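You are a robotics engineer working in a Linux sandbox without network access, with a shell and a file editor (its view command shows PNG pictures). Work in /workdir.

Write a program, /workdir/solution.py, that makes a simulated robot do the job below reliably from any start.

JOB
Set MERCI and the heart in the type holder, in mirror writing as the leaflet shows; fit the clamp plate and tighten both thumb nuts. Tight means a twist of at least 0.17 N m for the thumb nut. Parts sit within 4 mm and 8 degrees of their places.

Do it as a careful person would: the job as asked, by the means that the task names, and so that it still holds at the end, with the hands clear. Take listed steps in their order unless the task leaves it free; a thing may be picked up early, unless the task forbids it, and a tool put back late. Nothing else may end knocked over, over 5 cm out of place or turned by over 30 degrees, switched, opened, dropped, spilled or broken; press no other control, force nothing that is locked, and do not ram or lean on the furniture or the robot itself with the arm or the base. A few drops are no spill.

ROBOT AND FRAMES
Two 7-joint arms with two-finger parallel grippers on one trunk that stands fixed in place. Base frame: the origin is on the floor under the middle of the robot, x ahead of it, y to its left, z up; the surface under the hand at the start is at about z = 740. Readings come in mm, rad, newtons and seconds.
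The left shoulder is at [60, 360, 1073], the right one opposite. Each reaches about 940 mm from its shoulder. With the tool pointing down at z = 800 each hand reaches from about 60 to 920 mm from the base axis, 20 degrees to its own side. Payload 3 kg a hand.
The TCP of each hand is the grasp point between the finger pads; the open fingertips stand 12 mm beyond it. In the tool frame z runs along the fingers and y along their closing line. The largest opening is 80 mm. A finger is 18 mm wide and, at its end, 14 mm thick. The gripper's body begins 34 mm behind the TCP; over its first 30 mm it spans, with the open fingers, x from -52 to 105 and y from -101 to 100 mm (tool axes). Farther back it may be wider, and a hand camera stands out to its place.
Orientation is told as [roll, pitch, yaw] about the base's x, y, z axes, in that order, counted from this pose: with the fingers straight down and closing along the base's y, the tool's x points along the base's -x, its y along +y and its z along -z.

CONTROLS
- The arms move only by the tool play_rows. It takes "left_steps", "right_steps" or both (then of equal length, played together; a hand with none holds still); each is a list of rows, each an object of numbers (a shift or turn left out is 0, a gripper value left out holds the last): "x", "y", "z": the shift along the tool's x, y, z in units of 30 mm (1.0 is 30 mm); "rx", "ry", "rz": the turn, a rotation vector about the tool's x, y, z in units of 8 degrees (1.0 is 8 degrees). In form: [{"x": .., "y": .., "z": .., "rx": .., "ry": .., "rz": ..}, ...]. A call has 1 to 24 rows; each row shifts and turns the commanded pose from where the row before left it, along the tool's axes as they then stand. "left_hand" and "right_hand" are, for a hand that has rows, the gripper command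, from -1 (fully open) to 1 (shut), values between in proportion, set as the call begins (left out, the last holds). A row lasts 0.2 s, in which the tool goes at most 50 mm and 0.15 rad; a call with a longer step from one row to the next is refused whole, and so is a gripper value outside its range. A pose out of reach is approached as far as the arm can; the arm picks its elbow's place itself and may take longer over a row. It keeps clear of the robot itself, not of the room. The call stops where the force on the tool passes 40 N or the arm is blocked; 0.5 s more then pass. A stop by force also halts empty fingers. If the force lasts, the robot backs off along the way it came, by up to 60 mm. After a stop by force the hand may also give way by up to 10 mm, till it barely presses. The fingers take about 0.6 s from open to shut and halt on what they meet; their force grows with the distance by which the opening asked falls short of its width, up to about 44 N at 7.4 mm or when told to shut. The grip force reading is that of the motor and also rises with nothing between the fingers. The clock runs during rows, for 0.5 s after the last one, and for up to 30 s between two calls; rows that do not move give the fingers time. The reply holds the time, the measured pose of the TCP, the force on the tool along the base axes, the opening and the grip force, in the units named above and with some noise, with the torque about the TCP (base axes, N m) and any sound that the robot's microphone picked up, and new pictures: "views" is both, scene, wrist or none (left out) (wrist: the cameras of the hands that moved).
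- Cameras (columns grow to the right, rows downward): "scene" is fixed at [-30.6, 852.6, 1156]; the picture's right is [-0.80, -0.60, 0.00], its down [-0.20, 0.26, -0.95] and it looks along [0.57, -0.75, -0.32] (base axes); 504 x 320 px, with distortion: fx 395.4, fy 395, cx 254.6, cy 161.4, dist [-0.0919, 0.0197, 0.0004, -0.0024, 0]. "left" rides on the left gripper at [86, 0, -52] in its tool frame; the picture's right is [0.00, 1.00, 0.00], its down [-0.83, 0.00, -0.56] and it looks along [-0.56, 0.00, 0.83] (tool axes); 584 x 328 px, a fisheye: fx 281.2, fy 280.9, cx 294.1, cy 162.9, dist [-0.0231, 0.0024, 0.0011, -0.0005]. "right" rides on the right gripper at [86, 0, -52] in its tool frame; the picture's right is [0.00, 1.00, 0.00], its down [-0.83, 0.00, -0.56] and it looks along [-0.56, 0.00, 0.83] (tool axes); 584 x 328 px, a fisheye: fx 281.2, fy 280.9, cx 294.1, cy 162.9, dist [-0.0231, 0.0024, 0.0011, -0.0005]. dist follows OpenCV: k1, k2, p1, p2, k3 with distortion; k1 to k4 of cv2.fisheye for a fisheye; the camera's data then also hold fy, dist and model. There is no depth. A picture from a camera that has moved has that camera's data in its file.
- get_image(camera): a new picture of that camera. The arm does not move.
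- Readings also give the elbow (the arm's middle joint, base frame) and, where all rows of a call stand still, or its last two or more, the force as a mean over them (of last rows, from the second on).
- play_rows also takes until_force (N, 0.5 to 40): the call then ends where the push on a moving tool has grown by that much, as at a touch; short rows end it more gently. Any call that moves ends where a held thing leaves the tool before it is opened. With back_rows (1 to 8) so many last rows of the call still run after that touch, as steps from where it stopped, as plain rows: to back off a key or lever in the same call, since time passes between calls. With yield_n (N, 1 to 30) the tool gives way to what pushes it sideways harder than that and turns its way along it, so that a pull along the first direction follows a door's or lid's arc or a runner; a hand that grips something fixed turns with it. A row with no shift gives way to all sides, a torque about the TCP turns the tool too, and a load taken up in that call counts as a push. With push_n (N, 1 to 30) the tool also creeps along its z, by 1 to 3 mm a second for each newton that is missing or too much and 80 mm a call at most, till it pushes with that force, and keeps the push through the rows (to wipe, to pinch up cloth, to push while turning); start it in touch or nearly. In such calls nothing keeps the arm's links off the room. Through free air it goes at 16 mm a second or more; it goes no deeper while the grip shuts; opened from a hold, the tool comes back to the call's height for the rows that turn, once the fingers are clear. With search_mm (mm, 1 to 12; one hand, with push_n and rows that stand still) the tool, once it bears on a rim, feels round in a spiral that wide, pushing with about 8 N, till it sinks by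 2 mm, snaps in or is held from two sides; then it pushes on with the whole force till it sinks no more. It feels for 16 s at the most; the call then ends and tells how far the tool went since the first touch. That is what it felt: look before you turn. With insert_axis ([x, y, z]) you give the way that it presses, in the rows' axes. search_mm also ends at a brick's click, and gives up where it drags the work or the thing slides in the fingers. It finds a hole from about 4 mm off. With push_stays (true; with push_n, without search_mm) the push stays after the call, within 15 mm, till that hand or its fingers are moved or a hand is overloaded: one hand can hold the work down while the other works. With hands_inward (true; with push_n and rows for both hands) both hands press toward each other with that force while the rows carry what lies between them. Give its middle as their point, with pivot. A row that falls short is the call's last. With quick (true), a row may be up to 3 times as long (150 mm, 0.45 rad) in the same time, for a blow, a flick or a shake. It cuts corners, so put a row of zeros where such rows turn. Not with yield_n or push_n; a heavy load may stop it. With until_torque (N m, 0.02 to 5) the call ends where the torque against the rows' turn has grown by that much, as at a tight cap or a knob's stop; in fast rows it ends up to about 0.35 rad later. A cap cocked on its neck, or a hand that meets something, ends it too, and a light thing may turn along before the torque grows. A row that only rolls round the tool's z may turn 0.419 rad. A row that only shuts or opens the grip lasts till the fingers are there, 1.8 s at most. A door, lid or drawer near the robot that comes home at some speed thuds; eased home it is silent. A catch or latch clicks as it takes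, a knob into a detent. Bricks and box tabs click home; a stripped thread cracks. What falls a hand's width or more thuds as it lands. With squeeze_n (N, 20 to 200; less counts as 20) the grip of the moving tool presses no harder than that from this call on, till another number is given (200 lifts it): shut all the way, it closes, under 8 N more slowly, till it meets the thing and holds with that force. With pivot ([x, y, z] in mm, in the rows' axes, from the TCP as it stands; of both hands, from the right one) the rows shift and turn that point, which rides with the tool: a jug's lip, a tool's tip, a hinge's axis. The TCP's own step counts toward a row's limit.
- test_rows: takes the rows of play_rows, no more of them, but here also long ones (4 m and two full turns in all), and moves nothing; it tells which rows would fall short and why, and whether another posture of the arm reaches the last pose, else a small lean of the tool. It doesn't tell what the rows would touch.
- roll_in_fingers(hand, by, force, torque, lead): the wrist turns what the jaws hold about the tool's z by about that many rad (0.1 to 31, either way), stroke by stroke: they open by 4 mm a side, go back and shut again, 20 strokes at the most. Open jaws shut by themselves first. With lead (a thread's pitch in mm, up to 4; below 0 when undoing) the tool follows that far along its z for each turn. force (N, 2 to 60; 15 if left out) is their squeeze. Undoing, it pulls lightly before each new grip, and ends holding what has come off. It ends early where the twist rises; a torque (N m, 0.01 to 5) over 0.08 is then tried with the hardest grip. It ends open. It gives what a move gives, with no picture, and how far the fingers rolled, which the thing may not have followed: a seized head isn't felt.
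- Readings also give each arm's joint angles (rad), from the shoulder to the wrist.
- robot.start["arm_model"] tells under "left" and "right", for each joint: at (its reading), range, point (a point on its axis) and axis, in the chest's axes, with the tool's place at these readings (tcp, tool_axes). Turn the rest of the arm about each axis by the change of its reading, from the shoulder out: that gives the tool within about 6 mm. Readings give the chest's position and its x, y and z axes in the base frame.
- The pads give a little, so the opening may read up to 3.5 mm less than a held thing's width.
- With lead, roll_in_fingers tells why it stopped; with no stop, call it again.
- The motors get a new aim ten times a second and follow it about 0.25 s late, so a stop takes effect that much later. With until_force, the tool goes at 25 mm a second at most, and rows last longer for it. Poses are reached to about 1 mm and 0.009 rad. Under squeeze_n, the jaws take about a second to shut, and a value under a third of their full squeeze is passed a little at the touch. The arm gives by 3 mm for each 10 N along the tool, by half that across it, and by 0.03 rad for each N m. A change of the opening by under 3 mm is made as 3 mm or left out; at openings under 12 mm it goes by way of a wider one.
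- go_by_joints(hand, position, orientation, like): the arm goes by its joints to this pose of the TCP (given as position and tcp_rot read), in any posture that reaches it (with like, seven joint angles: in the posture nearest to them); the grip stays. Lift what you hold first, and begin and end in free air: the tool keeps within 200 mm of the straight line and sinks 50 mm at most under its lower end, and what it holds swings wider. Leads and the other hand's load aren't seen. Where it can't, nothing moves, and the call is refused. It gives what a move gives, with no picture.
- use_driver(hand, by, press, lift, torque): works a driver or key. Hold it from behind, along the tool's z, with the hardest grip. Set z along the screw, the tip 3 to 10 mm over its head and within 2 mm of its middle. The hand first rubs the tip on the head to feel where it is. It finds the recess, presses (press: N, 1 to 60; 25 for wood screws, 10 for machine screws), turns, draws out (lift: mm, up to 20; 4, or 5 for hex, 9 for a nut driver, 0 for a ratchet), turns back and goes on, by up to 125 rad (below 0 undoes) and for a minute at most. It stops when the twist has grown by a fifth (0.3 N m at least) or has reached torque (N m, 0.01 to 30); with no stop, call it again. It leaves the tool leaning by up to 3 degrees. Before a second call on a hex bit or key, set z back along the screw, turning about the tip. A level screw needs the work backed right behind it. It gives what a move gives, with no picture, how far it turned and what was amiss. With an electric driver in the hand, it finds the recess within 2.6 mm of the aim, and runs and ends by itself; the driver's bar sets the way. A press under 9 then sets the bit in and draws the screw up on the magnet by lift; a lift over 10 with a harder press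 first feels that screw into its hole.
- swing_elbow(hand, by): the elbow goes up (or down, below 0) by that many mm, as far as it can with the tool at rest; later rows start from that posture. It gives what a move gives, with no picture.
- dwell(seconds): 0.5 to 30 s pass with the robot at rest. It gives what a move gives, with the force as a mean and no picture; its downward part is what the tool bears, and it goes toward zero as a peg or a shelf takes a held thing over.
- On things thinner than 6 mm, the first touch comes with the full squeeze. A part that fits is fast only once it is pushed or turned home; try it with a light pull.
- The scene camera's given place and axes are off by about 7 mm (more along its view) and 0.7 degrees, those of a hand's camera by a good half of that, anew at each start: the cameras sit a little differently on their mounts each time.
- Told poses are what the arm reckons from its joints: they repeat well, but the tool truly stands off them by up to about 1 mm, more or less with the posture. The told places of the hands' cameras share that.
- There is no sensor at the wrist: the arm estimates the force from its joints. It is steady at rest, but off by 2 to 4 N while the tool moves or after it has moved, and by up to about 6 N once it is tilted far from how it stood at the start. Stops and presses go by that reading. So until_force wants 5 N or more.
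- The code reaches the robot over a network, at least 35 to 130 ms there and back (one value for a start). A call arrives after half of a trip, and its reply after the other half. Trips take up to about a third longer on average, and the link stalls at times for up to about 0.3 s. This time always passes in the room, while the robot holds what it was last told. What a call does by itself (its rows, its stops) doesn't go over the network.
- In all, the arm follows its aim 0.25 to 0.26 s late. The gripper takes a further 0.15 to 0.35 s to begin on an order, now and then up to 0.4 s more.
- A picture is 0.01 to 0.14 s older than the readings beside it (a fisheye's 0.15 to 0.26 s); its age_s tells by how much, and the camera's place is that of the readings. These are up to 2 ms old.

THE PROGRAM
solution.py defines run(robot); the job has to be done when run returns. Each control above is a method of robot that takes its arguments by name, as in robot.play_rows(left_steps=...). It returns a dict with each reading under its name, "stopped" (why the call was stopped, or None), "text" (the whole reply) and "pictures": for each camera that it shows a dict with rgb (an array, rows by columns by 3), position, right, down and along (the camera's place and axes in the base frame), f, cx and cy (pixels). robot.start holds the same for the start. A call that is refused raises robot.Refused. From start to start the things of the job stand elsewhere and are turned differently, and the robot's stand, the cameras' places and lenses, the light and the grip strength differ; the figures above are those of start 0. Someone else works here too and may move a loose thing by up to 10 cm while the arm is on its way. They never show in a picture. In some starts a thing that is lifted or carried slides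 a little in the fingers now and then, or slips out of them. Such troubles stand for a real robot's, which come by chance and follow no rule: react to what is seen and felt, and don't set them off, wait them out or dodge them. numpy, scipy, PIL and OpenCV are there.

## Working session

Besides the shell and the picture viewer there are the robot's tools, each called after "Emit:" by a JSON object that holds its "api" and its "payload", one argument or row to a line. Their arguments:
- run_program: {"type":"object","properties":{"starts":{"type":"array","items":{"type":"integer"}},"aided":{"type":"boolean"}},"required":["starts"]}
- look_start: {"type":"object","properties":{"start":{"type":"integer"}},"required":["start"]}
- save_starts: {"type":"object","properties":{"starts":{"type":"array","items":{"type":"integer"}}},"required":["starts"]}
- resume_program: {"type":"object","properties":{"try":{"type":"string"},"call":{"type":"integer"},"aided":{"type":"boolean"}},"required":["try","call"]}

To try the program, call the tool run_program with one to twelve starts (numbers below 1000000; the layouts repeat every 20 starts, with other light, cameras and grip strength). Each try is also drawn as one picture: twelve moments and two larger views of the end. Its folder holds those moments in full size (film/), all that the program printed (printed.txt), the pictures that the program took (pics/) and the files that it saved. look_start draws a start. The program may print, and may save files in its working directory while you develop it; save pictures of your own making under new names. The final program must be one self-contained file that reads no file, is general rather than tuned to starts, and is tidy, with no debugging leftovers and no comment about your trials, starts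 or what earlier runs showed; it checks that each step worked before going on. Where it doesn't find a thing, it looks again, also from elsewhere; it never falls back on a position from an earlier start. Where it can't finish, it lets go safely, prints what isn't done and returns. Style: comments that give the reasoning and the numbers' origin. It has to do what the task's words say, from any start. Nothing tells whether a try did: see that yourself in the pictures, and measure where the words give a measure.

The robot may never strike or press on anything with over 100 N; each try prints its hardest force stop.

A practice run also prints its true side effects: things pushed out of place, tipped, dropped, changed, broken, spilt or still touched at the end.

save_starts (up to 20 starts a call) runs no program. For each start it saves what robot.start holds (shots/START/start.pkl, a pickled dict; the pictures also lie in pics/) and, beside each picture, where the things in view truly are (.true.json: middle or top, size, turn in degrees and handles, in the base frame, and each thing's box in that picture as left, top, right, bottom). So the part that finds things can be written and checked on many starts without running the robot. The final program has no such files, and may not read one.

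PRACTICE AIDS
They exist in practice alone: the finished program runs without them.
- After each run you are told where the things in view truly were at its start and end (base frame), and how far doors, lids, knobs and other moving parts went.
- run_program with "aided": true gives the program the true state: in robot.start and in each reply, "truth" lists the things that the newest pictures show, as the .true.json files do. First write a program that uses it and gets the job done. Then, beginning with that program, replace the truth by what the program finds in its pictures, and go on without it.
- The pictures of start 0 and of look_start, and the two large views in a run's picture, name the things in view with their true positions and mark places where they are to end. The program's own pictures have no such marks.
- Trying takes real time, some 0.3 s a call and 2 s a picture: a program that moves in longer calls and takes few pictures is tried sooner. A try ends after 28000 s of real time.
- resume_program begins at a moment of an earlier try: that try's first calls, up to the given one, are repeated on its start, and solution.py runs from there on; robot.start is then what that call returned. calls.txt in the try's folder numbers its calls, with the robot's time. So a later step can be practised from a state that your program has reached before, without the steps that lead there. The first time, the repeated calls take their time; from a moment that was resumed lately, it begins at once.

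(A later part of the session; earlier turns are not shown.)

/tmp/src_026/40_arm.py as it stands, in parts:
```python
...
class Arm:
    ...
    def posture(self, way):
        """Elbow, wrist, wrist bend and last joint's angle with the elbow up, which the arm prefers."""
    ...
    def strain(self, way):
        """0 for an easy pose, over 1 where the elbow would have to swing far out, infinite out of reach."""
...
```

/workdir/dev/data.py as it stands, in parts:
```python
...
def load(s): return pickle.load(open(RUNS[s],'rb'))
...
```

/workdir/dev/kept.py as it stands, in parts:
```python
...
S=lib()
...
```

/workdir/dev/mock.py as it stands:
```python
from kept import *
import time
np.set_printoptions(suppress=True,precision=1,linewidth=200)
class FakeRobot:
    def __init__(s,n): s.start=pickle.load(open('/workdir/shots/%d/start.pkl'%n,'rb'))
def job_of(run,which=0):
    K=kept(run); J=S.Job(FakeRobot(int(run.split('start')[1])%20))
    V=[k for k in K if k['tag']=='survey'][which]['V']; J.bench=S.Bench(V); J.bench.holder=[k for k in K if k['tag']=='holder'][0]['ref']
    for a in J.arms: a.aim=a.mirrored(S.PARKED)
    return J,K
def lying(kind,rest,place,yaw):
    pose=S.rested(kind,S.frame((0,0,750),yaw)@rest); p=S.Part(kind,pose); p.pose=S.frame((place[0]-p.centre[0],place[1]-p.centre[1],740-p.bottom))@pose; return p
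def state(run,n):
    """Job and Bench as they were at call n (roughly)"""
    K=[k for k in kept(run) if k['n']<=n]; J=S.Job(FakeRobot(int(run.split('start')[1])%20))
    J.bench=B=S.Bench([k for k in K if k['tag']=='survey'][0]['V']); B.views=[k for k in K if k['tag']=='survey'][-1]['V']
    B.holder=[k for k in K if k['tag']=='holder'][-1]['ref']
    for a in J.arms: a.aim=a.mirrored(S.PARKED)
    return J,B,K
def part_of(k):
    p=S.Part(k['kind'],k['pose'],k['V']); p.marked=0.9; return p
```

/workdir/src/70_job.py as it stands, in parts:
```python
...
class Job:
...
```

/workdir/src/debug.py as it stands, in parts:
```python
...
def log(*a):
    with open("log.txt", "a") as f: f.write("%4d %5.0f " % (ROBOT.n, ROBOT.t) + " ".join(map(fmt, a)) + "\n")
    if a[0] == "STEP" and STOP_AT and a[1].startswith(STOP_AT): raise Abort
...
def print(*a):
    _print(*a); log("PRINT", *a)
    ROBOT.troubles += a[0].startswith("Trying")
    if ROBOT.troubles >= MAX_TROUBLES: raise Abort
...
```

Emit:
{"api": "run_program", "payload": {
  "starts": [20,21,22,26,27,30,32,33],
  "aided": true
}}

```text
start 20: the program ran to its end; ended at 2086 s after 1139 calls; force stops 0; side effects: none; picture: runs/027_start20/film.png
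truly, at the start (base frame, mm): type holder middle [425.0, 50.0, 757.0], turned 175.0 degrees; heart stamp middle [608.0, 388.0, 754.0], turned -32.0 degrees; letter i stamp middle [516.0, 157.0, 745.0], turned 161.0 degrees; letter c stamp middle [373.0, 367.0, 748.0], turned -144.0 degrees; letter r stamp middle [326.0, 371.0, 754.0], turned 9.0 degrees; letter e stamp middle [569.0, 151.0, 754.0], turned 7.0 degrees; letter m stamp middle [357.0, 241.0, 754.0], turned -110.0 degrees; clamp plate middle [399.0, -195.0, 756.0], turned -93.0 degrees; thumb nut middle [465.0, -220.0, 746.0], turned -122.0 degrees; thumb nut middle [560.0, 4.0, 746.0], turned -81.0 degrees; leaflet middle [715.0, 33.0, 873.0], turned -85.0 degrees; small flower middle [434.0, 627.0, 758.0], turned -22.0 degrees; small flower middle [367.0, 593.0, 758.0], turned -56.0 degrees; letter a stamp middle [424.0, 311.0, 760.0], turned -90.0 degrees; small flower middle [367.0, 659.0, 758.0], turned -73.0 degrees; small peg board middle [400.0, 660.0, 750.0], turned -90.0 degrees
truly, at the end (base frame, mm): type holder middle [423.0, 50.0, 757.0], turned 175.0 degrees; heart stamp middle [465.0, 97.0, 766.0], turned 175.0 degrees; letter i stamp middle [447.0, 98.0, 766.0], turned 174.0 degrees; letter c stamp middle [434.0, 99.0, 766.0], turned 175.0 degrees; letter r stamp middle [419.0, 101.0, 766.0], turned 175.0 degrees; letter e stamp middle [406.0, 102.0, 766.0], turned 175.0 degrees; letter m stamp middle [390.0, 104.0, 766.0], turned 175.0 degrees; clamp plate middle [411.0, -146.0, 756.0], turned -80.0 degrees; thumb nut middle [465.0, -220.0, 746.0], turned -122.0 degrees; thumb nut middle [560.0, 4.0, 746.0], turned -81.0 degrees; keychain bar middle [465.0, -770.0, 814.0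], turned -90.0 degrees; small flower middle [367.0, 593.0, 758.0], turned -56.0 degrees; new bead middle [428.0, -641.0, 757.0], turned -90.0 degrees; small flower middle [434.0, 627.0, 758.0], turned -22.0 degrees; small peg board middle [400.0, 660.0, 750.0], turned -90.0 degrees; end knob middle [428.0, -587.0, 755.0], turned -90.0 degrees
Trying to set the stamp M: the left arm did not get where it was sent (stopped in row 4 (left hand): the held thing left the tool; the commanded pose is now the measured one).
Trying to set the stamp M: the right arm did not get where it was sent (injected drop).
Trying to set the stamp C: the right arm did not get where it was sent (injected drop).
Trying to set the stamp I: the right arm did not get where it was sent (injected drop).
Trying to fit the clamp plate: the left arm did not get where it was sent (stopped in row 4 (left hand): the held thing left the tool; the commanded pose is now the measured one).
Trying to fit the clamp plate: the plate is not where it was.
Trying to fit the clamp plate: the plate is not where it was.
Trying to fit the clamp plate: the plate is not where it was.
Trying to fit the clamp plate: the plate is not where it was.
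Trying to fit the clamp plate: the plate is not where it was.
Trying to fit the clamp plate: the plate is not where it was.
Trying to fit the clamp plate: the plate is not where it was.
Trying to fit the clamp plate: the plate is not where it was.
Trying to fit the clamp plate: the plate is not where it was.
Not done: fit the clamp plate; put thumb nut 1 on its stud; put thumb nut 2 on its stud; tighten thumb nut 1; tighten thumb nut 2.

start 21: the program ran to its end; ended at 1328 s after 814 calls; force stops 0; side effects: none; picture: runs/027_start21/film.png
truly, at the start (base frame, mm): type holder middle [544.0, -11.0, 757.0], turned 10.0 degrees; heart stamp middle [465.0, 426.0, 754.0], turned -38.0 degrees; letter i stamp middle [383.0, 284.0, 754.0], turned -177.0 degrees; letter c stamp middle [352.0, 106.0, 754.0], turned 37.0 degrees; letter r stamp middle [714.0, 151.0, 754.0], turned -150.0 degrees; letter e stamp middle [400.0, 152.0, 754.0], turned -31.0 degrees; letter m stamp middle [687.0, 282.0, 754.0], turned 74.0 degrees; clamp plate middle [595.0, -258.0, 756.0], turned -77.0 degrees; thumb nut middle [408.0, -134.0, 746.0], turned -173.0 degrees; thumb nut middle [408.0, -244.0, 746.0], turned -163.0 degrees; leaflet middle [785.0, -104.0, 873.0], turned -82.0 degrees; letter a stamp middle [474.0, 261.0, 760.0], turned -90.0 degrees; letter l stamp middle [536.0, 209.0, 760.0], turned -90.0 degrees; type board middle [505.0, 235.0, 743.0], turned -90.0 degrees; clamp rest middle [566.0, -265.0, 747.0], turned -77.0 degrees; small flower middle [484.0, 576.0, 758.0], turned -22.0 degrees
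truly, at the end (base frame, mm): type holder middle [545.0, -11.0, 757.0], turned 10.0 degrees; heart stamp middle [465.0, 426.0, 754.0], turned -38.0 degrees; letter i stamp middle [444.0, 82.0, 745.0], turned 4.0 degrees; letter c stamp middle [548.0, -62.0, 766.0], turned 10.0 degrees; letter r stamp middle [563.0, -59.0, 766.0], turned 10.0 degrees; letter e stamp middle [576.0, -57.0, 766.0], turned 10.0 degrees; letter m stamp middle [591.0, -54.0, 766.0], turned 10.0 degrees; clamp plate middle [595.0, -258.0, 756.0], turned -77.0 degrees; thumb nut middle [408.0, -134.0, 746.0], turned -173.0 degrees; thumb nut middle [408.0, -244.0, 746.0], turned -163.0 degrees; letter l stamp middle [536.0, 209.0, 760.0], turned -90.0 degrees; letter a stamp middle [474.0, 261.0, 760.0], turned -90.0 degrees; type board middle [505.0, 235.0, 743.0], turned -90.0 degrees; small flower middle [484.0, 642.0, 758.0], turned -39.0 degrees; small flower middle [418.0, 543.0, 758.0], turned -56.0 degrees; small peg board middle [450.0, 610.0, 750.0], turned -90.0 degrees
Trying to set the stamp M: not all stamps and nuts were found.
Trying to set the stamp M: not all stamps and nuts were found.
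Trying to set the stamp M: not all stamps and nuts were found.
Trying to set the stamp M: not all stamps and nuts were found.
Trying to set the stamp R: the left arm did not get where it was sent (injected drop).
Trying to set the stamp R: the left arm did not get where it was sent (stopped in row 3 (left hand): the held thing left the tool; the commanded pose is now the measured one).
Trying to set the stamp I: the right arm did not get where it was sent (injected drop).
Trying to set the stamp I: the right arm did not get where it was sent (injected drop).
Trying to set the stamp I: the right arm did not get where it was sent (None).
Trying to set the stamp I: the right arm did not get where it was sent (None).
Trying to set the stamp I: the right arm did not get where it was sent (None).
Trying to set the stamp I: the right arm did not get where it was sent (None).
Trying to set the stamp I: the right arm did not get where it was sent (None).
Trying to set the stamp I: the right arm did not get where it was sent (None).
Trying to set the stamp I: the right arm did not get where it was sent (None).
Trying to set the stamp I: the right arm did not get where it was sent (None).
ABORTED

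start 22: the program ran to its end; ended at 828 s after 464 calls; force stops 0; side effects: none; picture: runs/027_start22/film.png
truly, at the start (base frame, mm): type holder middle [589.0, -142.0, 757.0], turned -173.0 degrees; heart stamp middle [467.0, 122.0, 754.0], turned -144.0 degrees; letter i stamp middle [649.0, 94.0, 760.0], turned 76.0 degrees; letter c stamp middle [658.0, 11.0, 760.0], turned -149.0 degrees; letter r stamp middle [498.0, 52.0, 754.0], turned 101.0 degrees; letter e stamp middle [719.0, 6.0, 754.0], turned 48.0 degrees; letter m stamp middle [594.0, 264.0, 754.0], turned 9.0 degrees; clamp plate middle [597.0, -408.0, 756.0], turned -73.0 degrees; thumb nut middle [743.0, -392.0, 746.0], turned 124.0 degrees; thumb nut middle [658.0, -272.0, 746.0], turned -179.0 degrees; letter a stamp middle [574.0, 111.0, 760.0], turned -90.0 degrees; small flower middle [517.0, 393.0, 758.0], turned -56.0 degrees; small flower middle [584.0, 427.0, 758.0], turned -22.0 degrees; type board middle [605.0, 85.0, 743.0], turned -90.0 degrees; letter l stamp middle [636.0, 59.0, 760.0], turned -90.0 degrees; clamp rest middle [568.0, -417.0, 747.0], turned -73.0 degrees
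truly, at the end (base frame, mm): type holder middle [587.0, -143.0, 757.0], turned -173.0 degrees; heart stamp middle [616.0, -88.0, 766.0], turned -173.0 degrees; letter i stamp middle [600.0, -90.0, 766.0], turned 7.0 degrees; letter c stamp middle [587.0, -92.0, 766.0], turned -173.0 degrees; letter r stamp middle [572.0, -94.0, 766.0], turned -173.0 degrees; letter e stamp middle [559.0, -95.0, 766.0], turned -173.0 degrees; letter m stamp middle [543.0, -97.0, 766.0], turned -173.0 degrees; clamp plate middle [581.0, -92.0, 762.0], turned 7.0 degrees; thumb nut middle [514.0, -101.0, 776.0], turned 122.0 degrees; thumb nut middle [649.0, -84.0, 776.0], turned 70.0 degrees; letter l stamp middle [636.0, 59.0, 760.0], turned -90.0 degrees; type board middle [605.0, 85.0, 743.0], turned -90.0 degrees; letter a stamp middle [574.0, 111.0, 760.0], turned -90.0 degrees; leaflet middle [885.0, -102.0, 873.0], turned -100.0 degrees; clamp rest middle [568.0, -417.0, 747.0], turned -73.0 degrees; small bead middle [578.0, -679.0, 754.0], turned -90.0 degrees
Trying to set the stamp heart: the left arm did not get where it was sent (injected drop).
Trying to put thumb nut 2 on its stud: the right arm did not get where it was sent (injected drop).
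ABORTED

start 26: the program ran to its end; ended at 1462 s after 772 calls; force stops 0; side effects: none; picture: runs/027_start26/film.png
truly, at the start (base frame, mm): type holder middle [412.0, -98.0, 757.0], turned -108.0 degrees; heart stamp middle [409.0, 118.0, 760.0], turned -112.0 degrees; letter i stamp middle [299.0, 159.0, 754.0], turned 60.0 degrees; letter c stamp middle [335.0, 89.0, 754.0], turned 18.0 degrees; letter r stamp middle [491.0, 227.0, 760.0], turned 101.0 degrees; letter e stamp middle [583.0, -11.0, 754.0], turned 120.0 degrees; letter m stamp middle [554.0, 299.0, 754.0], turned 119.0 degrees; clamp plate middle [513.0, -375.0, 756.0], turned -67.0 degrees; thumb nut middle [355.0, -280.0, 746.0], turned 128.0 degrees; thumb nut middle [562.0, -240.0, 746.0], turned 1.0 degrees; leaflet middle [740.0, -149.0, 873.0], turned -84.0 degrees; clamp rest middle [485.0, -387.0, 747.0], turned -67.0 degrees; small flower middle [434.0, 477.0, 758.0], turned -22.0 degrees; letter a stamp middle [424.0, 161.0, 760.0], turned -90.0 degrees; small flower middle [368.0, 443.0, 758.0], turned -56.0 degrees; letter l stamp middle [486.0, 109.0, 760.0], turned -90.0 degrees
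truly, at the end (base frame, mm): type holder middle [411.0, -102.0, 757.0], turned -108.0 degrees; heart stamp middle [373.0, -52.0, 766.0], turned -108.0 degrees; letter i stamp middle [368.0, -68.0, 766.0], turned 73.0 degrees; letter c stamp middle [364.0, -81.0, 766.0], turned -107.0 degrees; letter r stamp middle [360.0, -95.0, 766.0], turned -107.0 degrees; letter e stamp middle [356.0, -107.0, 766.0], turned -107.0 degrees; letter m stamp middle [351.0, -123.0, 766.0], turned -107.0 degrees; clamp plate middle [362.0, -87.0, 762.0], turned -108.0 degrees; thumb nut middle [383.0, -22.0, 776.0], turned -87.0 degrees; thumb nut middle [342.0, -151.0, 776.0], turned 6.0 degrees; letter l stamp middle [486.0, 109.0, 760.0], turned -90.0 degrees; type board middle [455.0, 135.0, 743.0], turned -90.0 degrees; leaflet middle [740.0, -149.0, 873.0], turned -84.0 degrees; small bead middle [428.0, -683.0, 754.0], turned -90.0 degrees; small bead middle [428.0, -629.0, 754.0], turned -90.0 degrees; end knob middle [428.0, -737.0, 755.0], turned -90.0 degrees
Trying to set the stamp M: the left arm did not get where it was sent (injected drop).
Trying to set the stamp M: the right arm did not get where it was sent (injected drop).
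Trying to set the stamp M: the right arm did not get where it was sent (injected drop).
Trying to set the stamp M: the fingers met something on their way to the M.
Trying to set the stamp M: the holder was not found.
ABORTED

start 27: the program ran to its end; ended at 794 s after 480 calls; force stops 0; side effects: none; picture: runs/027_start27/film.png
truly, at the start (base frame, mm): type holder middle [316.0, -73.0, 757.0], turned -86.0 degrees; heart stamp middle [517.0, 184.0, 754.0], turned 6.0 degrees; letter i stamp middle [440.0, 305.0, 745.0], turned 141.0 degrees; letter c stamp middle [465.0, 55.0, 754.0], turned 103.0 degrees; letter r stamp middle [481.0, -115.0, 754.0], turned 81.0 degrees; letter e stamp middle [276.0, 131.0, 760.0], turned -140.0 degrees; letter m stamp middle [492.0, 123.0, 754.0], turned -63.0 degrees; clamp plate middle [372.0, -304.0, 756.0], turned -69.0 degrees; thumb nut middle [525.0, -258.0, 746.0], turned -52.0 degrees; thumb nut middle [286.0, -347.0, 750.0], turned 100.0 degrees; clamp rest middle [344.0, -315.0, 747.0], turned -69.0 degrees; leaflet middle [686.0, -111.0, 873.0], turned -94.0 degrees; twine reel middle [810.0, 300.0, 770.0], turned -20.0 degrees; twine reel middle [820.0, 420.0, 770.0], turned -60.0 degrees; letter l stamp middle [365.0, 189.0, 760.0], turned -101.0 degrees; spacer bead middle [432.0, -579.0, 750.0], turned -90.0 degrees
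truly, at the end (base frame, mm): type holder middle [316.0, -73.0, 757.0], turned -86.0 degrees; heart stamp middle [517.0, 184.0, 754.0], turned 6.0 degrees; letter i stamp middle [440.0, 305.0, 745.0], turned 141.0 degrees; letter c stamp middle [465.0, 55.0, 754.0], turned 103.0 degrees; letter r stamp middle [481.0, -115.0, 754.0], turned 81.0 degrees; letter e stamp middle [276.0, 131.0, 760.0], turned -140.0 degrees; letter m stamp middle [492.0, 123.0, 754.0], turned -63.0 degrees; clamp plate middle [372.0, -304.0, 756.0], turned -69.0 degrees; thumb nut middle [525.0, -258.0, 746.0], turned -52.0 degrees; thumb nut middle [286.0, -347.0, 750.0], turned 100.0 degrees; small flower middle [317.0, 625.0, 758.0], turned -90.0 degrees; end knob middle [378.0, -687.0, 755.0], turned -90.0 degrees; small bead middle [378.0, -633.0, 754.0], turned -90.0 degrees; new bead middle [378.0, -741.0, 757.0], turned -90.0 degrees; small flower middle [384.0, 592.0, 758.0], turned -39.0 degrees; cracked bead middle [432.0, -687.0, 757.0], turned -90.0 degrees
Trying to set the stamp M: the right arm did not get where it was sent (None).
Trying to set the stamp M: the right arm did not get where it was sent (None).
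Trying to set the stamp M: the right arm did not get where it was sent (None).
Trying to set the stamp M: the right arm did not get where it was sent (None).
Trying to set the stamp M: the right arm did not get where it was sent (None).
Trying to set the stamp M: the right arm did not get where it was sent (None).
Trying to set the stamp M: the right arm did not get where it was sent (None).
Trying to set the stamp M: the right arm did not get where it was sent (None).
Trying to set the stamp M: the right arm did not get where it was sent (None).
Trying to set the stamp M: the right arm did not get where it was sent (None).
Not done: set the stamp M; set the stamp E; set the stamp R; set the stamp C; set the stamp I; set the stamp heart; fit the clamp plate; put thumb nut 1 on its stud; put thumb nut 2 on its stud; tighten thumb nut 1; tighten thumb nut 2.

start 30: the program ran to its end; ended at 1204 s after 642 calls; force stops 0; side effects: none; picture: runs/027_start30/film.png
truly, at the start (base frame, mm): type holder middle [424.0, 84.0, 757.0], turned -162.0 degrees; heart stamp middle [565.0, 393.0, 754.0], turned 73.0 degrees; letter i stamp middle [395.0, 211.0, 754.0], turned -43.0 degrees; letter c stamp middle [517.0, 220.0, 754.0], turned -30.0 degrees; letter r stamp middle [301.0, 355.0, 754.0], turned 80.0 degrees; letter e stamp middle [494.0, 306.0, 754.0], turned 79.0 degrees; letter m stamp middle [283.0, 258.0, 754.0], turned 48.0 degrees; clamp plate middle [413.0, -131.0, 756.0], turned -94.0 degrees; thumb nut middle [511.0, -81.0, 746.0], turned -180.0 degrees; thumb nut middle [252.0, -229.0, 746.0], turned -43.0 degrees; leaflet middle [716.0, 91.0, 873.0], turned -110.0 degrees; letter a stamp middle [374.0, 361.0, 760.0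], turned -90.0 degrees; letter l stamp middle [436.0, 309.0, 760.0], turned -90.0 degrees; type board middle [405.0, 335.0, 743.0], turned -90.0 degrees; clamp rest middle [383.0, -129.0, 747.0], turned -94.0 degrees; small flower middle [317.0, 643.0, 758.0], turned -56.0 degrees
truly, at the end (base frame, mm): type holder middle [419.0, 85.0, 757.0], turned -160.0 degrees; heart stamp middle [435.0, 144.0, 766.0], turned -160.0 degrees; letter i stamp middle [420.0, 139.0, 766.0], turned 20.0 degrees; letter c stamp middle [408.0, 135.0, 766.0], turned -160.0 degrees; letter r stamp middle [394.0, 130.0, 766.0], turned -160.0 degrees; letter e stamp middle [381.0, 125.0, 766.0], turned -160.0 degrees; letter m stamp middle [367.0, 120.0, 766.0], turned -160.0 degrees; clamp plate middle [402.0, 133.0, 762.0], turned -161.0 degrees; thumb nut middle [466.0, 156.0, 776.0], turned 55.0 degrees; thumb nut middle [338.0, 109.0, 776.0], turned -50.0 degrees; letter l stamp middle [436.0, 309.0, 760.0], turned -90.0 degrees; type board middle [405.0, 335.0, 743.0], turned -90.0 degrees; letter a stamp middle [374.0, 361.0, 760.0], turned -90.0 degrees; leaflet middle [716.0, 91.0, 873.0], turned -110.0 degrees; clamp rest middle [382.0, -129.0, 747.0], turned -94.0 degrees; keychain bar middle [415.0, -720.0, 814.0], turned -90.0 degrees
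Trying to set the stamp M: the right arm did not get where it was sent (injected drop).
Trying to set the stamp E: the left arm did not get where it was sent (injected drop).
Trying to set the stamp R: the right arm did not get where it was sent (injected drop).
Trying to put thumb nut 2 on its stud: the nut has slid in the fingers.
ABORTED

start 32: the program ran to its end; ended at 2004 s after 1034 calls; force stops 0; side effects: none; picture: runs/027_start32/film.png
truly, at the start (base frame, mm): type holder middle [332.0, 72.0, 757.0], turned 93.0 degrees; heart stamp middle [390.0, 432.0, 754.0], turned -30.0 degrees; letter i stamp middle [298.0, 268.0, 754.0], turned -37.0 degrees; letter c stamp middle [555.0, 238.0, 754.0], turned -112.0 degrees; letter r stamp middle [453.0, 41.0, 754.0], turned -9.0 degrees; letter e stamp middle [384.0, 479.0, 754.0], turned -156.0 degrees; letter m stamp middle [247.0, -72.0, 754.0], turned 126.0 degrees; clamp plate middle [433.0, -133.0, 756.0], turned -85.0 degrees; thumb nut middle [271.0, -213.0, 746.0], turned -9.0 degrees; thumb nut middle [521.0, -243.0, 746.0], turned 161.0 degrees; letter l stamp middle [436.0, 259.0, 760.0], turned -90.0 degrees; type board middle [405.0, 285.0, 743.0], turned -90.0 degrees; letter a stamp middle [374.0, 311.0, 760.0], turned -90.0 degrees; leaflet middle [685.0, -67.0, 873.0], turned -96.0 degrees; clamp rest middle [404.0, -136.0, 747.0], turned -85.0 degrees; twine reel middle [810.0, 400.0, 770.0], turned -20.0 degrees
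truly, at the end (base frame, mm): type holder middle [332.0, 72.0, 757.0], turned 93.0 degrees; heart stamp middle [390.0, 432.0, 754.0], turned -30.0 degrees; letter i stamp middle [298.0, 268.0, 754.0], turned -37.0 degrees; letter c stamp middle [555.0, 238.0, 754.0], turned -112.0 degrees; letter r stamp middle [453.0, 41.0, 754.0], turned -9.0 degrees; letter e stamp middle [381.0, 336.0, 760.0], turned 163.0 degrees; letter m stamp middle [381.0, 113.0, 767.0], turned 93.0 degrees; clamp plate middle [433.0, -133.0, 756.0], turned -85.0 degrees; thumb nut middle [271.0, -213.0, 746.0], turned -9.0 degrees; thumb nut middle [521.0, -243.0, 746.0], turned 161.0 degrees; keychain bar middle [415.0, -770.0, 814.0], turned -90.0 degrees; small flower middle [318.0, 659.0, 758.0], turned -73.0 degrees; new bead middle [378.0, -641.0, 757.0], turned -90.0 degrees; small flower middle [384.0, 692.0, 758.0], turned -39.0 degrees; small flower middle [317.0, 725.0, 758.0], turned -90.0 degrees; small flower middle [384.0, 627.0, 758.0], turned -22.0 degrees
Trying to set the stamp E: the left arm did not get where it was sent (injected drop).
Trying to set the stamp E: not all stamps and nuts were found.
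Trying to set the stamp E: not all stamps and nuts were found.
Trying to set the stamp E: the left arm did not get where it was sent (None).
Trying to set the stamp E: not all stamps and nuts were found.
Trying to set the stamp E: the heart is not where it was.
Trying to set the stamp E: not all stamps and nuts were found.
Trying to set the stamp E: not all stamps and nuts were found.
Trying to set the stamp E: not all stamps and nuts were found.
Trying to set the stamp E: the L is not where it was.
Not done: set the stamp E; set the stamp R; set the stamp C; set the stamp I; set the stamp heart; fit the clamp plate; put thumb nut 1 on its stud; put thumb nut 2 on its stud; tighten thumb nut 1; tighten thumb nut 2.

start 33: the program ran to its end; ended at 1708 s after 935 calls; force stops 0; side effects: none; picture: runs/027_start33/film.png
truly, at the start (base frame, mm): type holder middle [466.0, 2.0, 757.0], turned -86.0 degrees; heart stamp middle [544.0, 401.0, 754.0], turned -147.0 degrees; letter i stamp middle [326.0, -54.0, 754.0], turned -32.0 degrees; letter c stamp middle [686.0, 231.0, 754.0], turned -26.0 degrees; letter r stamp middle [567.0, 251.0, 754.0], turned 119.0 degrees; letter e stamp middle [538.0, 141.0, 754.0], turned 8.0 degrees; letter m stamp middle [530.0, 201.0, 754.0], turned -162.0 degrees; clamp plate middle [505.0, -292.0, 756.0], turned -100.0 degrees; thumb nut middle [362.0, -233.0, 746.0], turned -78.0 degrees; thumb nut middle [546.0, -152.0, 746.0], turned -164.0 degrees; letter l stamp middle [486.0, 209.0, 760.0], turned -90.0 degrees; type board middle [455.0, 235.0, 743.0], turned -90.0 degrees; letter a stamp middle [424.0, 261.0, 760.0], turned -90.0 degrees; clamp rest middle [476.0, -286.0, 747.0], turned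 -100.0 degrees; twine reel middle [860.0, 350.0, 770.0], turned -20.0 degrees; leaflet middle [707.0, -44.0, 873.0], turned -88.0 degrees
truly, at the end (base frame, mm): type holder middle [466.0, 2.0, 757.0], turned -86.0 degrees; heart stamp middle [413.0, 33.0, 766.0], turned -86.0 degrees; letter i stamp middle [414.0, 17.0, 766.0], turned -86.0 degrees; letter c stamp middle [415.0, 4.0, 766.0], turned -86.0 degrees; letter r stamp middle [416.0, -11.0, 766.0], turned -86.0 degrees; letter e stamp middle [417.0, -24.0, 766.0], turned -86.0 degrees; letter m stamp middle [418.0, -40.0, 766.0], turned -86.0 degrees; clamp plate middle [415.0, -2.0, 762.0], turned -86.0 degrees; thumb nut middle [421.0, -70.0, 776.0], turned -48.0 degrees; thumb nut middle [411.0, 66.0, 776.0], turned 108.0 degrees; letter l stamp middle [486.0, 209.0, 760.0], turned -90.0 degrees; type board middle [455.0, 235.0, 743.0], turned -90.0 degrees; letter a stamp middle [424.0, 261.0, 760.0], turned -90.0 degrees; leaflet middle [707.0, -44.0, 873.0], turned -88.0 degrees; clamp rest middle [476.0, -286.0, 747.0], turned -100.0 degrees; small peg board middle [400.0, 610.0, 750.0], turned -90.0 degrees
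Trying to set the stamp C: the left arm did not get where it was sent (injected drop).
Trying to set the stamp C: not all stamps and nuts were found.
Trying to set the stamp C: not all stamps and nuts were found.
Trying to set the stamp C: not all stamps and nuts were found.
Trying to set the stamp C: the left arm did not get where it was sent (injected drop).
Trying to set the stamp C: not all stamps and nuts were found.
Trying to put thumb nut 1 on its stud: the right arm did not get where it was sent (injected drop).
ABORTED
```

```bash
cd /workdir; grep -v "^ *[0-9]* *[0-9]* examine" runs/027_start27/log.txt | cut -c1-230 | head -30; echo; grep -n "miss\|PRINT\|swing\|unwind" runs/027_start21/log.txt | cut -c1-250 | tail -22 | head -12; grep "miss " runs/027_start32/log.txt | cut -c1-250
```

```text
  34    48 find holder 0.84 [266.3 -76.5 740.0] -85.72
  34    48 in place M 0.00 0.25 [-1.1 2.0 0.0 -0.0 -0.0 -0.8]
  38    63 plate 0.90 0.87 [371.9 -304.5 752.9] [372.1 -304.5 754.0] 0.47
  40    69 unwind right [340.1 -670.1 1120.0 -20.0 -0.0 -0.0] [-7.8 -4.3 -0.4 23.9 -0.2 11.9 -4.7]
  61   113 swing right [354.9 -345.9 869.6 180.0 -15.0 -0.0] [77.9 -523.1 1356.0] [78.6 -359.2 1399.3]
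  62   114 FAKE FLIP
  67   123 miss None [-44.3 295.6 -280.2 127.2 -13.9 0.1] [340.0 -670.0 1120.0 -20.0 0.0 0.0] [-70.9 -76.9 89.6 173.7 90.0 90.8 -171.8]
  67   123 PRINT Trying to set the stamp M: the right arm did not get where it was sent (None).
  70   128 swing right [339.6 -669.9 1120.1 -20.1 0.0 -0.0] [326.1 -212.9 1192.8] [21.5 -317.2 1394.7]
  71   131 unwind right [339.6 -669.9 1120.1 -20.1 0.0 -0.0] [-12.9 -4.8 4.0 23.9 1.9 12.1 -6.5]
 102   172 find holder 0.94 [266.3 -76.5 740.0] -85.72
 102   172 in place M 0.00 0.25 [0.3 2.4 -0.0 -0.0 -0.0 -2.5]
 106   185 swing right [354.9 -343.2 869.1 180.0 -15.0 0.0] [81.0 -526.2 1354.2] [79.2 -359.0 1399.2]
 107   187 FAKE FLIP
 112   195 miss None [-44.9 294.9 -280.8 127.1 -13.6 0.4] [340.0 -670.0 1120.0 -20.0 0.0 0.0] [-70.8 -80.8 90.9 173.7 91.5 94.3 -171.6]
 112   195 PRINT Trying to set the stamp M: the right arm did not get where it was sent (None).
 115   200 swing right [339.6 -670.3 1119.7 -20.1 0.0 0.1] [328.9 -217.0 1189.7] [21.9 -317.5 1394.8]
 116   202 unwind right [339.6 -670.3 1119.7 -20.1 0.0 0.1] [-13.9 -4.8 4.8 23.8 2.4 12.2 -6.9]
 147   246 find holder 0.84 [266.3 -76.5 740.0] -85.68
 147   246 in place M 0.00 0.25 [-1.1 1.9 -0.0 -0.0 -0.0 -0.8]
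 151   258 swing right [354.8 -343.2 869.2 180.0 -15.0 -0.0] [79.9 -528.0 1352.0] [79.0 -359.0 1399.3]
 152   260 FAKE FLIP
 154   266 swing right [288.3 -344.0 810.7 120.0 -15.0 -0.0] [80.1 -200.0 1356.9] [100.2 -357.5 1397.3]
 158   269 miss None [-46.8 301.8 -286.3 129.4 -13.9 0.2] [340.0 -670.0 1120.0 -20.0 0.0 0.0] [-69.4 -73.0 90.3 173.8 90.0 86.9 -172.7]
 158   269 PRINT Trying to set the stamp M: the right arm did not get where it was sent (None).
 161   274 swing right [340.3 -670.0 1119.9 -19.9 0.0 0.0] [326.9 -215.0 1193.0] [22.0 -317.8 1394.8]
 162   277 unwind right [340.3 -670.0 1119.9 -19.9 0.0 0.0] [-13.7 -4.8 4.7 23.8 2.3 12.1 -6.9]
 193   320 find holder 0.79 [266.3 -76.4 740.0] -85.74
 193   320 in place M 0.00 0.26 [-1.3 2.0 -0.0 -0.0 -0.0 -0.8]
 197   332 swing right [352.1 -346.0 869.1 180.0 -14.9 0.0] [75.9 -544.0 1342.2] [76.4 -359.3 1399.4]

179: 658  1165 PRINT Trying to set the stamp I: the right arm did not get where it was sent (injected drop).
180: 663  1174 unwind right [340.1 -669.9 1120.2 -20.1 0.0 0.0] [-9.7 -4.3 1.2 23.8 0.5 11.9 -5.2]
187: 705  1238 swing left [448.9 82.4 803.6 -180.0 -15.0 0.0] [328.8 457.1 1231.0] [223.5 251.5 1334.2]
191: 716  1260 unwind left [340.0 670.0 1119.8 20.0 0.0 -0.0] [-9.6 -4.3 1.1 23.9 0.5 11.9 -5.3]
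195: 724  1278 swing right [435.3 81.6 804.0 4.5 -30.0 -0.1] [155.8 -91.2 1232.0] [205.5 -188.3 1309.6]
211: 744  1292 miss None [0.6 -0.9 -227.3 -0.2 -0.3 0.6] [435.4 81.5 1120.0 3.7 -30.0 -0.1] [81.8 39.0 -26.7 96.0 163.2 -32.6 -107.9]
212: 744  1292 PRINT Trying to set the stamp I: the right arm did not get where it was sent (None).
213: 747  1294 swing right [435.0 81.6 813.8 3.7 -29.9 0.0] [148.9 -90.9 1235.0] [201.0 -192.1 1315.1]
220: 760  1308 miss None [-0.8 -2.3 -221.4 -0.2 -0.2 0.7] [434.9 81.7 1120.0 3.7 -29.9 -0.0] [82.4 38.1 -27.5 96.6 163.8 -32.7 -108.6]
221: 760  1308 PRINT Trying to set the stamp I: the right arm did not get where it was sent (None).
228: 769  1311 miss None [-0.5 -0.9 -211.4 0.3 -0.5 0.4] [434.1 79.4 1120.0 3.5 -30.2 0.7] [82.8 36.5 -27.7 97.5 162.9 -32.7 -108.5]
229: 769  1311 PRINT Trying to set the stamp I: the right arm did not get where it was sent (None).
 165   302 miss injected drop [5.2 247.9 -4.0 70.9 -0.2 0.2] [382.4 85.9 818.2 -87.2 10.0 -0.0] [6.8 3.2 -2.1 162.2 -4.9 24.2 -7.0]
 356   642 miss None [-29.5 -335.9 -258.2 -119.5 -12.8 -0.3] [340.0 670.0 1120.0 20.0 0.0 0.0] [-61.0 -87.3 87.0 173.7 92.0 99.3 -153.8]
```

```bash
cd /workdir && head -50 runs/027_start21/log.txt | cut -c1-150
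```

```text
  34    44 find holder 0.97 [552.8 -60.8 740.0] 10.08
  34    44 in place M 0.00 0.42 [-0.8 2.9 -0.0 0.0 -0.0 1.6]
  38    57 plate 0.98 0.94 [594.9 -258.8 753.3] [594.9 -258.6 754.0] 1.30
  42    65 FAKE FLIP
  47    77 unwind right [339.8 -670.0 1120.0 -20.0 0.0 0.0] [-17.8 -6.5 7.9 23.6 4.6 13.0 -8.8]
  50    86 FAKE FLIP
  50    86 examine [409.0 -140.0 750.0] nut True 0.70 0.92 [407.8 -134.4 745.5] 41.11 180.00
  52    91 swing left [443.9 -227.6 808.0 30.0 30.0 -0.0] [344.1 223.1 1159.0] [248.3 131.4 1211.1]
  57   102 examine [412.0 -245.0 750.0] nut True 0.91 0.99 [408.3 -244.8 745.5] -8.91 0.00
  59   107 swing right [393.3 119.6 804.5 30.0 30.0 0.0] [121.9 -63.1 1194.0] [230.9 -142.3 1246.3]
  62   111 examine [355.0 100.0 750.0] C True 0.79 0.81 [351.9 105.5 753.8] 36.55 0.00
  66   118 examine [400.0 151.0 750.0] E True 0.69 0.89 [400.2 151.9 753.8] -33.12 0.00
  74   137 examine [715.0 151.0 750.0] R True 0.67 0.90 [714.3 150.3 753.8] -150.42 0.00
  78   144 examine [541.0 208.0 750.0] L True 0.82 0.79 [535.9 208.3 759.8] -90.44 0.00
  82   150 examine [475.0 259.0 750.0] A True 0.80 0.78 [474.0 260.7 759.8] -90.97 0.00
  86   156 examine [688.0 280.0 750.0] M True 0.77 0.86 [687.6 280.9 753.8] 73.76 0.00
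  90   164 examine [385.0 280.0 750.0] I True 0.76 0.77 [383.2 283.8 753.8] 2.35 0.00
  92   171 unwind left [340.1 670.1 1119.8 20.0 0.1 -0.0] [-10.1 -4.3 1.5 23.8 0.7 11.9 -5.5]
  97   180 examine [529.0 -530.0 750.0] L False 0.55 0.62 [533.6 -530.5 739.7] -170.64 15.74
  97   180 PRINT Trying to set the stamp M: not all stamps and nuts were found.
 130   222 find holder 0.97 [553.6 -61.5 740.0] 10.15
 130   222 in place M 0.00 0.42 [-0.1 3.5 -0.0 -0.0 0.0 3.3]
 134   231 FAKE FLIP
 136   235 swing right [404.8 -132.4 804.4 180.0 -15.0 -0.0] [276.1 -435.9 1306.0] [198.4 -274.9 1356.4]
 140   244 unwind right [339.8 -670.0 1120.0 -20.1 0.0 0.0] [-13.2 -4.8 4.3 23.8 2.1 12.1 -6.6]
 143   252 FAKE FLIP
 143   252 examine [409.0 -137.0 750.0] nut True 0.88 0.95 [408.2 -134.6 745.5] 18.93 180.00
 147   261 swing left [537.2 212.0 807.0 -90.0 -15.0 0.0] [270.9 525.0 1260.1] [242.1 306.1 1338.8]
 148   263 examine [538.0 208.0 750.0] L True 0.78 0.78 [536.0 207.8 759.8] -89.76 0.00
 152   270 examine [478.0 259.0 750.0] A True 0.83 0.72 [474.1 260.8 759.8] -89.58 0.00
 154   275 unwind left [339.9 670.2 1119.9 20.0 0.0 -0.0] [-11.6 -4.5 2.9 23.8 1.3 11.9 -6.0]
 159   284 examine [529.0 -530.0 750.0] C False 0.54 0.63 [532.0 -534.0 734.5] 167.68 17.68
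 159   284 PRINT Trying to set the stamp M: not all stamps and nuts were found.
 162   290 unwind right [340.1 -670.0 1120.0 -20.0 0.0 0.0] [-8.7 -4.3 0.3 23.8 0.1 11.9 -5.0]
 193   330 find holder 0.90 [553.0 -61.1 740.0] 10.13
 193   330 in place M 0.00 0.44 [-0.3 3.6 -0.0 0.0 0.0 2.5]
 197   342 plate 0.98 0.97 [594.8 -258.8 753.5] [594.7 -258.6 754.0] 1.52
 201   351 FAKE FLIP
 206   362 unwind right [340.0 -670.1 1119.8 -20.1 -0.1 0.0] [-18.2 -6.7 8.2 23.6 4.9 13.1 -9.1]
 209   371 FAKE FLIP
 209   371 examine [406.0 -140.0 750.0] nut True 0.87 0.98 [407.7 -134.2 745.5] 37.18 180.00
 211   377 swing left [443.8 -227.6 808.0 29.9 30.0 -0.0] [345.0 223.8 1158.2] [248.2 131.4 1211.0]
 216   388 examine [412.0 -245.0 750.0] nut True 0.92 0.99 [408.3 -244.5 745.5] -18.60 0.00
 218   394 swing right [398.0 100.8 804.0 -0.1 30.0 -0.0] [127.0 -77.0 1221.9] [234.2 -168.9 1272.5]
 221   398 examine [355.0 103.0 750.0] C True 0.80 0.77 [351.5 105.6 753.8] 37.70 0.00
 225   405 examine [397.0 148.0 750.0] E True 0.71 0.85 [400.1 152.0 753.8] -32.42 0.00
 233   426 examine [715.0 151.0 750.0] R True 0.66 0.92 [714.3 150.6 753.8] -151.11 0.00
 237   433 examine [538.0 208.0 750.0] L True 0.81 0.78 [536.0 208.2 759.8] -91.02 0.00
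 241   440 examine [475.0 262.0 750.0] A True 0.81 0.76 [473.9 260.9 759.8] -90.27 0.00
 245   446 examine [688.0 280.0 750.0] M True 0.77 0.80 [687.7 281.0 753.8] 74.18 0.00
```

```bash
cd /workdir && sed -n 186,212p runs/027_start21/log.txt | cut -c1-330; sed -n 58,68p runs/027_start27/calls.txt | cut -c1-200
```

```text
 694  1213 in place I 0.00 0.39 [1.8 3.0 -0.0 -0.0 -0.0 -5.7]
 705  1238 swing left [448.9 82.4 803.6 -180.0 -15.0 0.0] [328.8 457.1 1231.0] [223.5 251.5 1334.2]
 706  1239 examine [445.0 82.0 750.0] I True 0.87 0.83 [446.6 82.2 745.5] 20.00 90.00
 710  1248 examine [535.0 208.0 750.0] L True 0.77 0.72 [535.9 208.5 759.8] -90.72 0.00
 714  1254 examine [478.0 259.0 750.0] A True 0.78 0.78 [474.1 260.9 759.8] -89.41 0.00
 716  1260 unwind left [340.0 670.0 1119.8 20.0 0.0 -0.0] [-9.6 -4.3 1.1 23.9 0.5 11.9 -5.3]
 721  1269 examine [529.0 -530.0 750.0] L False 0.59 0.63 [534.0 -530.0 739.7] -167.23 16.16
 721  1269 STEP set the stamp I
 721  1269 plan I {'cramped': False} right [435.1 81.3 756.0 4.5 -30.0 -0.0] [417.3 -2.0 767.6 0.0 50.0 0.0] [-10.5 0.0 25.2]
 724  1278 swing right [435.3 81.6 804.0 4.5 -30.0 -0.1] [155.8 -91.2 1232.0] [205.5 -188.3 1309.6]
 725  1279 last look I True 0.85 0.78 [0.0 -0.0 -0.0 0.8 -0.0 -0.0]
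 728  1285 grip 17.40 18.00 [0.9 -0.4 -0.1 0.1 0.1 -0.3]
 730  1287 hold I 1.00 [-0.3 0.0 0.0 0.0 -0.0 -0.0] 17.40
 731  1287    test: right right hand would fall short: row 1, 2, 3 (row 1: joint 5, 6 at its end (1 is at the shoulder); short by 28.0 mm and 0.489 rad; another posture of the arm reaches the last pose)
 732  1287    test: right right hand would fall short: row 1, 2, 3 (row 1: joint 5, 6 at its end (1 is at the shoulder); short by 28.0 mm and 0.489 rad; another posture of the arm reaches the last pose)
 733  1287    test: right right hand would fall short: row 2, 3, 4, 5 (row 2: joint 5, 6 at its end (1 is at the shoulder); short by 2.0 mm and 0.436 rad; another posture of the arm reaches the last pose)
 734  1287    test: right right hand would fall short: row 1, 2, 3 (row 1: joint 5, 6 at its end (1 is at the shoulder); short by 60.0 mm and 0.471 rad; another posture of the arm reaches the last pose)
 735  1287    test: right right hand would fall short: row 1, 2, 3 (row 1: joint 5, 6 at its end (1 is at the shoulder); short by 56.0 mm and 0.541 rad; another posture of the arm reaches the last pose)
 736  1287    test: right right hand would fall short: row 2, 3, 4 (row 2: joint 5, 6 at its end (1 is at the shoulder); short by 40.0 mm and 0.663 rad; another posture of the arm reaches the last pose)
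 737  1287    test: right right hand would fall short: row 2, 3, 4 (row 2: joint 5, 6 at its end (1 is at the shoulder); short by 120.0 mm and 0.105 rad; another posture of the arm reaches the last pose)
 738  1287    test: right right hand would fall short: row 3, 4, 5 (row 3: joint 5, 6 at its end (1 is at the shoulder); short by 185.0 mm and 0.157 rad; another posture of the arm reaches the last pose)
 739  1287    test: right right hand would fall short: row 3, 4 (row 3: joint 5, 6 at its end (1 is at the shoulder); short by 288.0 mm and 0.314 rad; another posture of the arm reaches the last pose)
 740  1287    test: right right hand would fall short: row 1, 2, 3, 4 (row 1: joint 5, 6 at its end (1 is at the shoulder); short by 30.0 mm and 0.035 rad; another posture of the arm reaches the last pose)
 741  1287    test: right right hand would fall short: row 3, 4, 5 (row 3: joint 5, 6 at its end (1 is at the shoulder); short by 213.0 mm and 0.192 rad; another posture of the arm reaches the last pose)
 742  1287    test: right right hand would fall short: row 1, 2, 3, 4 (row 1: joint 5, 6 at its end (1 is at the shoulder); short by 54.0 mm and 0.07 rad; another posture of the arm reaches the last pose)
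 744  1292 miss None [0.6 -0.9 -227.3 -0.2 -0.3 0.6] [435.4 81.5 1120.0 3.7 -30.0 -0.1] [81.8 39.0 -26.7 96.0 163.2 -32.6 -107.9]
 744  1292 PRINT Trying to set the stamp I: the right arm did not get where it was sent (None).
58 106.2 s play_rows
59 106.6 s test_rows
60 112.1 s play_rows
61 113.1 s play_rows
62 114.5 s swing_elbow
63 116.1 s test_rows
64 120.8 s play_rows
65 121.2 s test_rows
66 122.6 s play_rows
67 123.4 s play_rows
68 124.2 s play_rows
```

```bash
cd /workdir && for r in runs/02[4567]*; do echo $r $(grep -c " swing " $r/log.txt) $(grep -c " unwind " $r/log.txt) $(grep -c "miss None" $r/log.txt) $(grep -c "  test:" $r/log.txt) $(tail -1 $r/log.txt | awk '{print $1}'); done; python3 -c "
import pickle,numpy as np
s=pickle.load(open('/workdir/shots/0/start.pkl','rb'))
for side in ('left','right'):
  m=s['arm_model'][side]; print(side,np.degrees(m['range']).round(0).tolist())
print(m)
"
```

```text
runs/024_start0 4 7 0 0 476
runs/024_start1 1 4 0 0 451
runs/024_start11 2 1 0 0 257
runs/024_start13 2 5 0 0 373
runs/024_start16 2 4 0 0 362
runs/024_start17 7 3 0 0 315
runs/024_start2 2 0 0 0 251
runs/024_start6 2 3 0 0 273
runs/024_start7 7 8 0 5 423
runs/024_start9 6 3 0 0 452
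runs/025_start10 9 9 0 0 629
runs/025_start12 12 10 0 7 797
runs/025_start13 4 8 0 0 682
runs/025_start14 2 1 0 0 302
runs/025_start18 8 2 0 6 714
runs/025_start2 0 0 0 0 236
runs/025_start4 4 13 0 1 785
runs/025_start9 16 6 0 0 573
runs/026_start23 27 10 0 0 897
runs/026_start24 8 15 0 0 1181
runs/026_start25 7 4 0 0 1645
runs/026_start28 2 1 0 0 673
runs/026_start29 7 10 0 0 830
runs/026_start31 9 8 0 0 1033
runs/026_start35 14 8 0 0 974
runs/026_start39 7 7 0 0 908
runs/027_start20 14 17 0 0 1139
runs/027_start21 9 15 8 54 814
runs/027_start22 7 2 0 0 464
runs/027_start26 22 11 0 0 772
runs/027_start27 22 11 10 0 480
runs/027_start30 10 10 0 0 642
runs/027_start32 30 21 1 13 1034
runs/027_start33 30 15 0 0 935
left [[-164.0, 164.0], [-99.0, 99.0], [-164.0, 164.0], [6.0, 174.0], [-164.0, 164.0], [-33.0, 179.0], [-209.0, 119.0]]
right [[-164.0, 164.0], [-99.0, 99.0], [-164.0, 164.0], [6.0, 174.0], [-164.0, 164.0], [-33.0, 179.0], [-209.0, 119.0]]
{'at': [0.52482, -0.01431, 0.07819, 2.30087, 0.00157, 0.85434, 0.60231], 'range': [[-2.86234, 2.86234], [-1.72788, 1.72788], [-2.86234, 2.86234], [0.10472, 3.03687], [-2.86234, 2.86234], [-0.57596, 3.12414], [-3.64774, 2.07694]], 'point': [[60.0, -360.0, 0.0], [60.0, -360.0, 0.0], [56.1, -362.3, 316.0], [124.1, -315.5, 317.1], [407.4, -120.6, 127.4], [407.4, -120.6, 127.4], [480.0, -70.7, 20.4]], 'axis': [[0.0, 0.0, 1.0], [-0.501, 0.8654, 0.0], [-0.0123, -0.0071, 0.9999], [-0.5671, 0.8236, -0.0011], [0.6219, 0.4273, -0.6563], [-0.5663, 0.8242, 0.0001], [0.0005, 0.0004, -1.0]], 'slides': [False, False, False, False, False, False, False], 'tcp': [480.0, -70.7, -79.6], 'tool_axes': [[-1.0, 0.0003, -0.0005], [0.0003, 1.0, 0.0004], [0.0005, 0.0004, -1.0]]}
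```

```bash
cd /workdir/dev && cat > t54.py <<'E'
from mock import *
import re
J=S.Job(FakeRobot(0)); A=dict(zip(('left','right'),J.arms)); rows=[]
for f in sorted(glob.glob('/workdir/runs/02[4567]*/log.txt')):
    for l in open(f):
        if ' swing ' in l:
            side=l.split()[3]; w,e,m=[np.array(x.split(),float) for x in re.findall(r'\[(.*?)\]',l)]
            a=A[side]; _,wr,bend,tw=a.posture(w); rows.append((a.strain(w),bend,min(tw-a.twist_range[0],a.twist_range[1]-tw),np.linalg.norm(wr-a.shoulder),m[2]-e[2],f.split('/')[3],l.split()[0]))
R=np.array([r[:5] for r in rows])
for lo,hi in ((0,0.01),(0.01,0.3),(0.3,0.6),(0.6,1),(1,1.5),(1.5,9)):
    s=R[(R[:,0]>=lo)&(R[:,0]<hi)]; print(lo,hi,len(s),'low by',np.percentile(s[:,4],[50,90,100]))
for r in rows:
    if r[5:] in (('027_start21','724'),('027_start27','61'),('027_start27','154')) or r[5]=='027_start32' and 330<int(r[6])<357: print(np.array(r[:5]),r[5:])
E
python3 t54.py; grep -n "" ../runs/027_start32/log.txt | sed -n '/ 34[0-9] /,/ 356 /p' | cut -c1-200 | head -12
```

```text
0 0.01 275 low by [ 71.8 140.  208.8]
0.01 0.3 17 low by [ 69.2 113.4 153. ]
0.3 0.6 14 low by [ 51.8  79.3 131.2]
0.6 1 3 low by [ 74.5 113.3 123. ]
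1 1.5 6 low by [41.9 48.4 49.7]
51: 199   343 find holder 0.79 [383.7 75.5 740.0] 92.91
52: 199   343 in place M 0.00 0.77 [-0.8 0.0 0.0 0.0 0.0 0.0]
53: 199   343 in place E 0.00 -0.11 [-3.3 -0.9 0.0 -0.0 -0.0 -2.5]
54: 205   358 examine [433.0 259.0 750.0] L True 0.80 0.81 [436.2 258.7 759.8] -90.11 0.00
55: 207   362 swing left [372.5 268.7 813.1 -90.0 30.0 -0.1] [40.0 129.2 1303.1] [165.1 311.0 1378.2]
56: 217   384 examine [373.0 307.0 750.0] heart False 0.57 0.62 [376.7 319.7 756.5] -92.74 90.00
57: 229   412 unwind left [339.7 670.1 1119.9 20.0 0.0 0.0] [-17.4 -6.2 7.6 23.7 4.3 12.8 -8.6]
58: 233   423 examine [379.0 334.0 750.0] heart False 0.62 0.46 [376.8 320.3 750.5] -38.02 90.00
59: 233   423 PRINT Trying to set the stamp E: not all stamps and nuts were found.
60: 267   471 find holder 0.86 [382.4 74.9 740.0] 92.84
61: 267   471 in place M 0.00 0.83 [-0.6 -0.6 -0.0 0.0 0.0 0.0]
62: 267   471 in place E 0.00 0.19 [-12.3 -1.4 0.0 0.0 -0.0 74.5]Traceback (most recent call last):
  File "/workdir/dev/t54.py", line 11, in <module>
    s=R[(R[:,0]>=lo)&(R[:,0]<hi)]; print(lo,hi,len(s),'low by',np.percentile(s[:,4],[50,90,100]))
                                                               ~~~~~~~~~~~~~^^^^^^^^^^^^^^^^^^^^
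    return _quantile_unchecked(
        a, q, axis, out, overwrite_input, method, keepdims, weights)
    return _ureduce(a,
                    func=_quantile_ureduce_func,
    ...<5 lines>...
                    overwrite_input=overwrite_input,
                    method=method)
    r = func(a, **kwargs)
    result = _quantile(arr,
                       quantiles=q,
    ...<2 lines>...
                       out=out,
                       weights=wgt)
    slices_having_nans = np.isnan(arr[-1, ...])
                                  ~~~^^^^^^^^^
IndexError: index -1 is out of bounds for axis 0 with size 0
```

```bash
cd /workdir/dev && sed -i 's/; print(lo,hi,len(s),.*$//' t54.py && python3 t54.py; awk '$1>=335 && $1<=357' ../runs/027_start32/log.txt | cut -c1-200; awk '$1>=63 && $1<=72' ../runs/027_start27/log.txt | cut -c1-200; ls ../runs/027_start27
```

```text
[  0.6  20.3   8.2 465.   77.6] ('027_start21', '724')
[  0.4  41.6  30.8 264.6  43.3] ('027_start27', '61')
[  1.5  20.3  60.4 185.2  40.4] ('027_start27', '154')
[  0.   45.2 131.7 301.8  52.9] ('027_start32', '347')
[  0.   41.9  39.4 292.1  74.8] ('027_start32', '350')
 335   601 plate 0.99 0.98 [434.0 -133.7 753.5] [433.9 -133.7 754.0] 0.99
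 339   607 examine [454.0 37.0 750.0] R True 0.81 0.81 [453.2 41.0 753.8] -8.55 0.00
 345   621 examine [436.0 259.0 750.0] L True 0.79 0.79 [436.5 258.7 759.8] -92.08 0.00
 347   625 swing left [316.8 237.5 813.1 -60.0 30.0 0.0] [38.0 156.1 1327.1] [154.5 301.7 1380.0]
 350   632 swing left [372.1 271.3 870.6 -180.0 -15.0 0.0] [143.1 554.9 1321.9] [101.1 349.5 1396.7]
 356   642 miss None [-29.5 -335.9 -258.2 -119.5 -12.8 -0.3] [340.0 670.0 1120.0 20.0 0.0 0.0] [-61.0 -87.3 87.0 173.7 92.0 99.3 -153.8]
 356   642 PRINT Trying to set the stamp E: the left arm did not get where it was sent (None).
  67   123 miss None [-44.3 295.6 -280.2 127.2 -13.9 0.1] [340.0 -670.0 1120.0 -20.0 0.0 0.0] [-70.9 -76.9 89.6 173.7 90.0 90.8 -171.8]
  67   123 PRINT Trying to set the stamp M: the right arm did not get where it was sent (None).
  70   128 swing right [339.6 -669.9 1120.1 -20.1 0.0 -0.0] [326.1 -212.9 1192.8] [21.5 -317.2 1394.7]
  71   131 unwind right [339.6 -669.9 1120.1 -20.1 0.0 -0.0] [-12.9 -4.8 4.0 23.9 1.9 12.1 -6.5]
calls.txt
film
film.png
kept.pkl
log.txt
pics
printed.txt
solution.py
```

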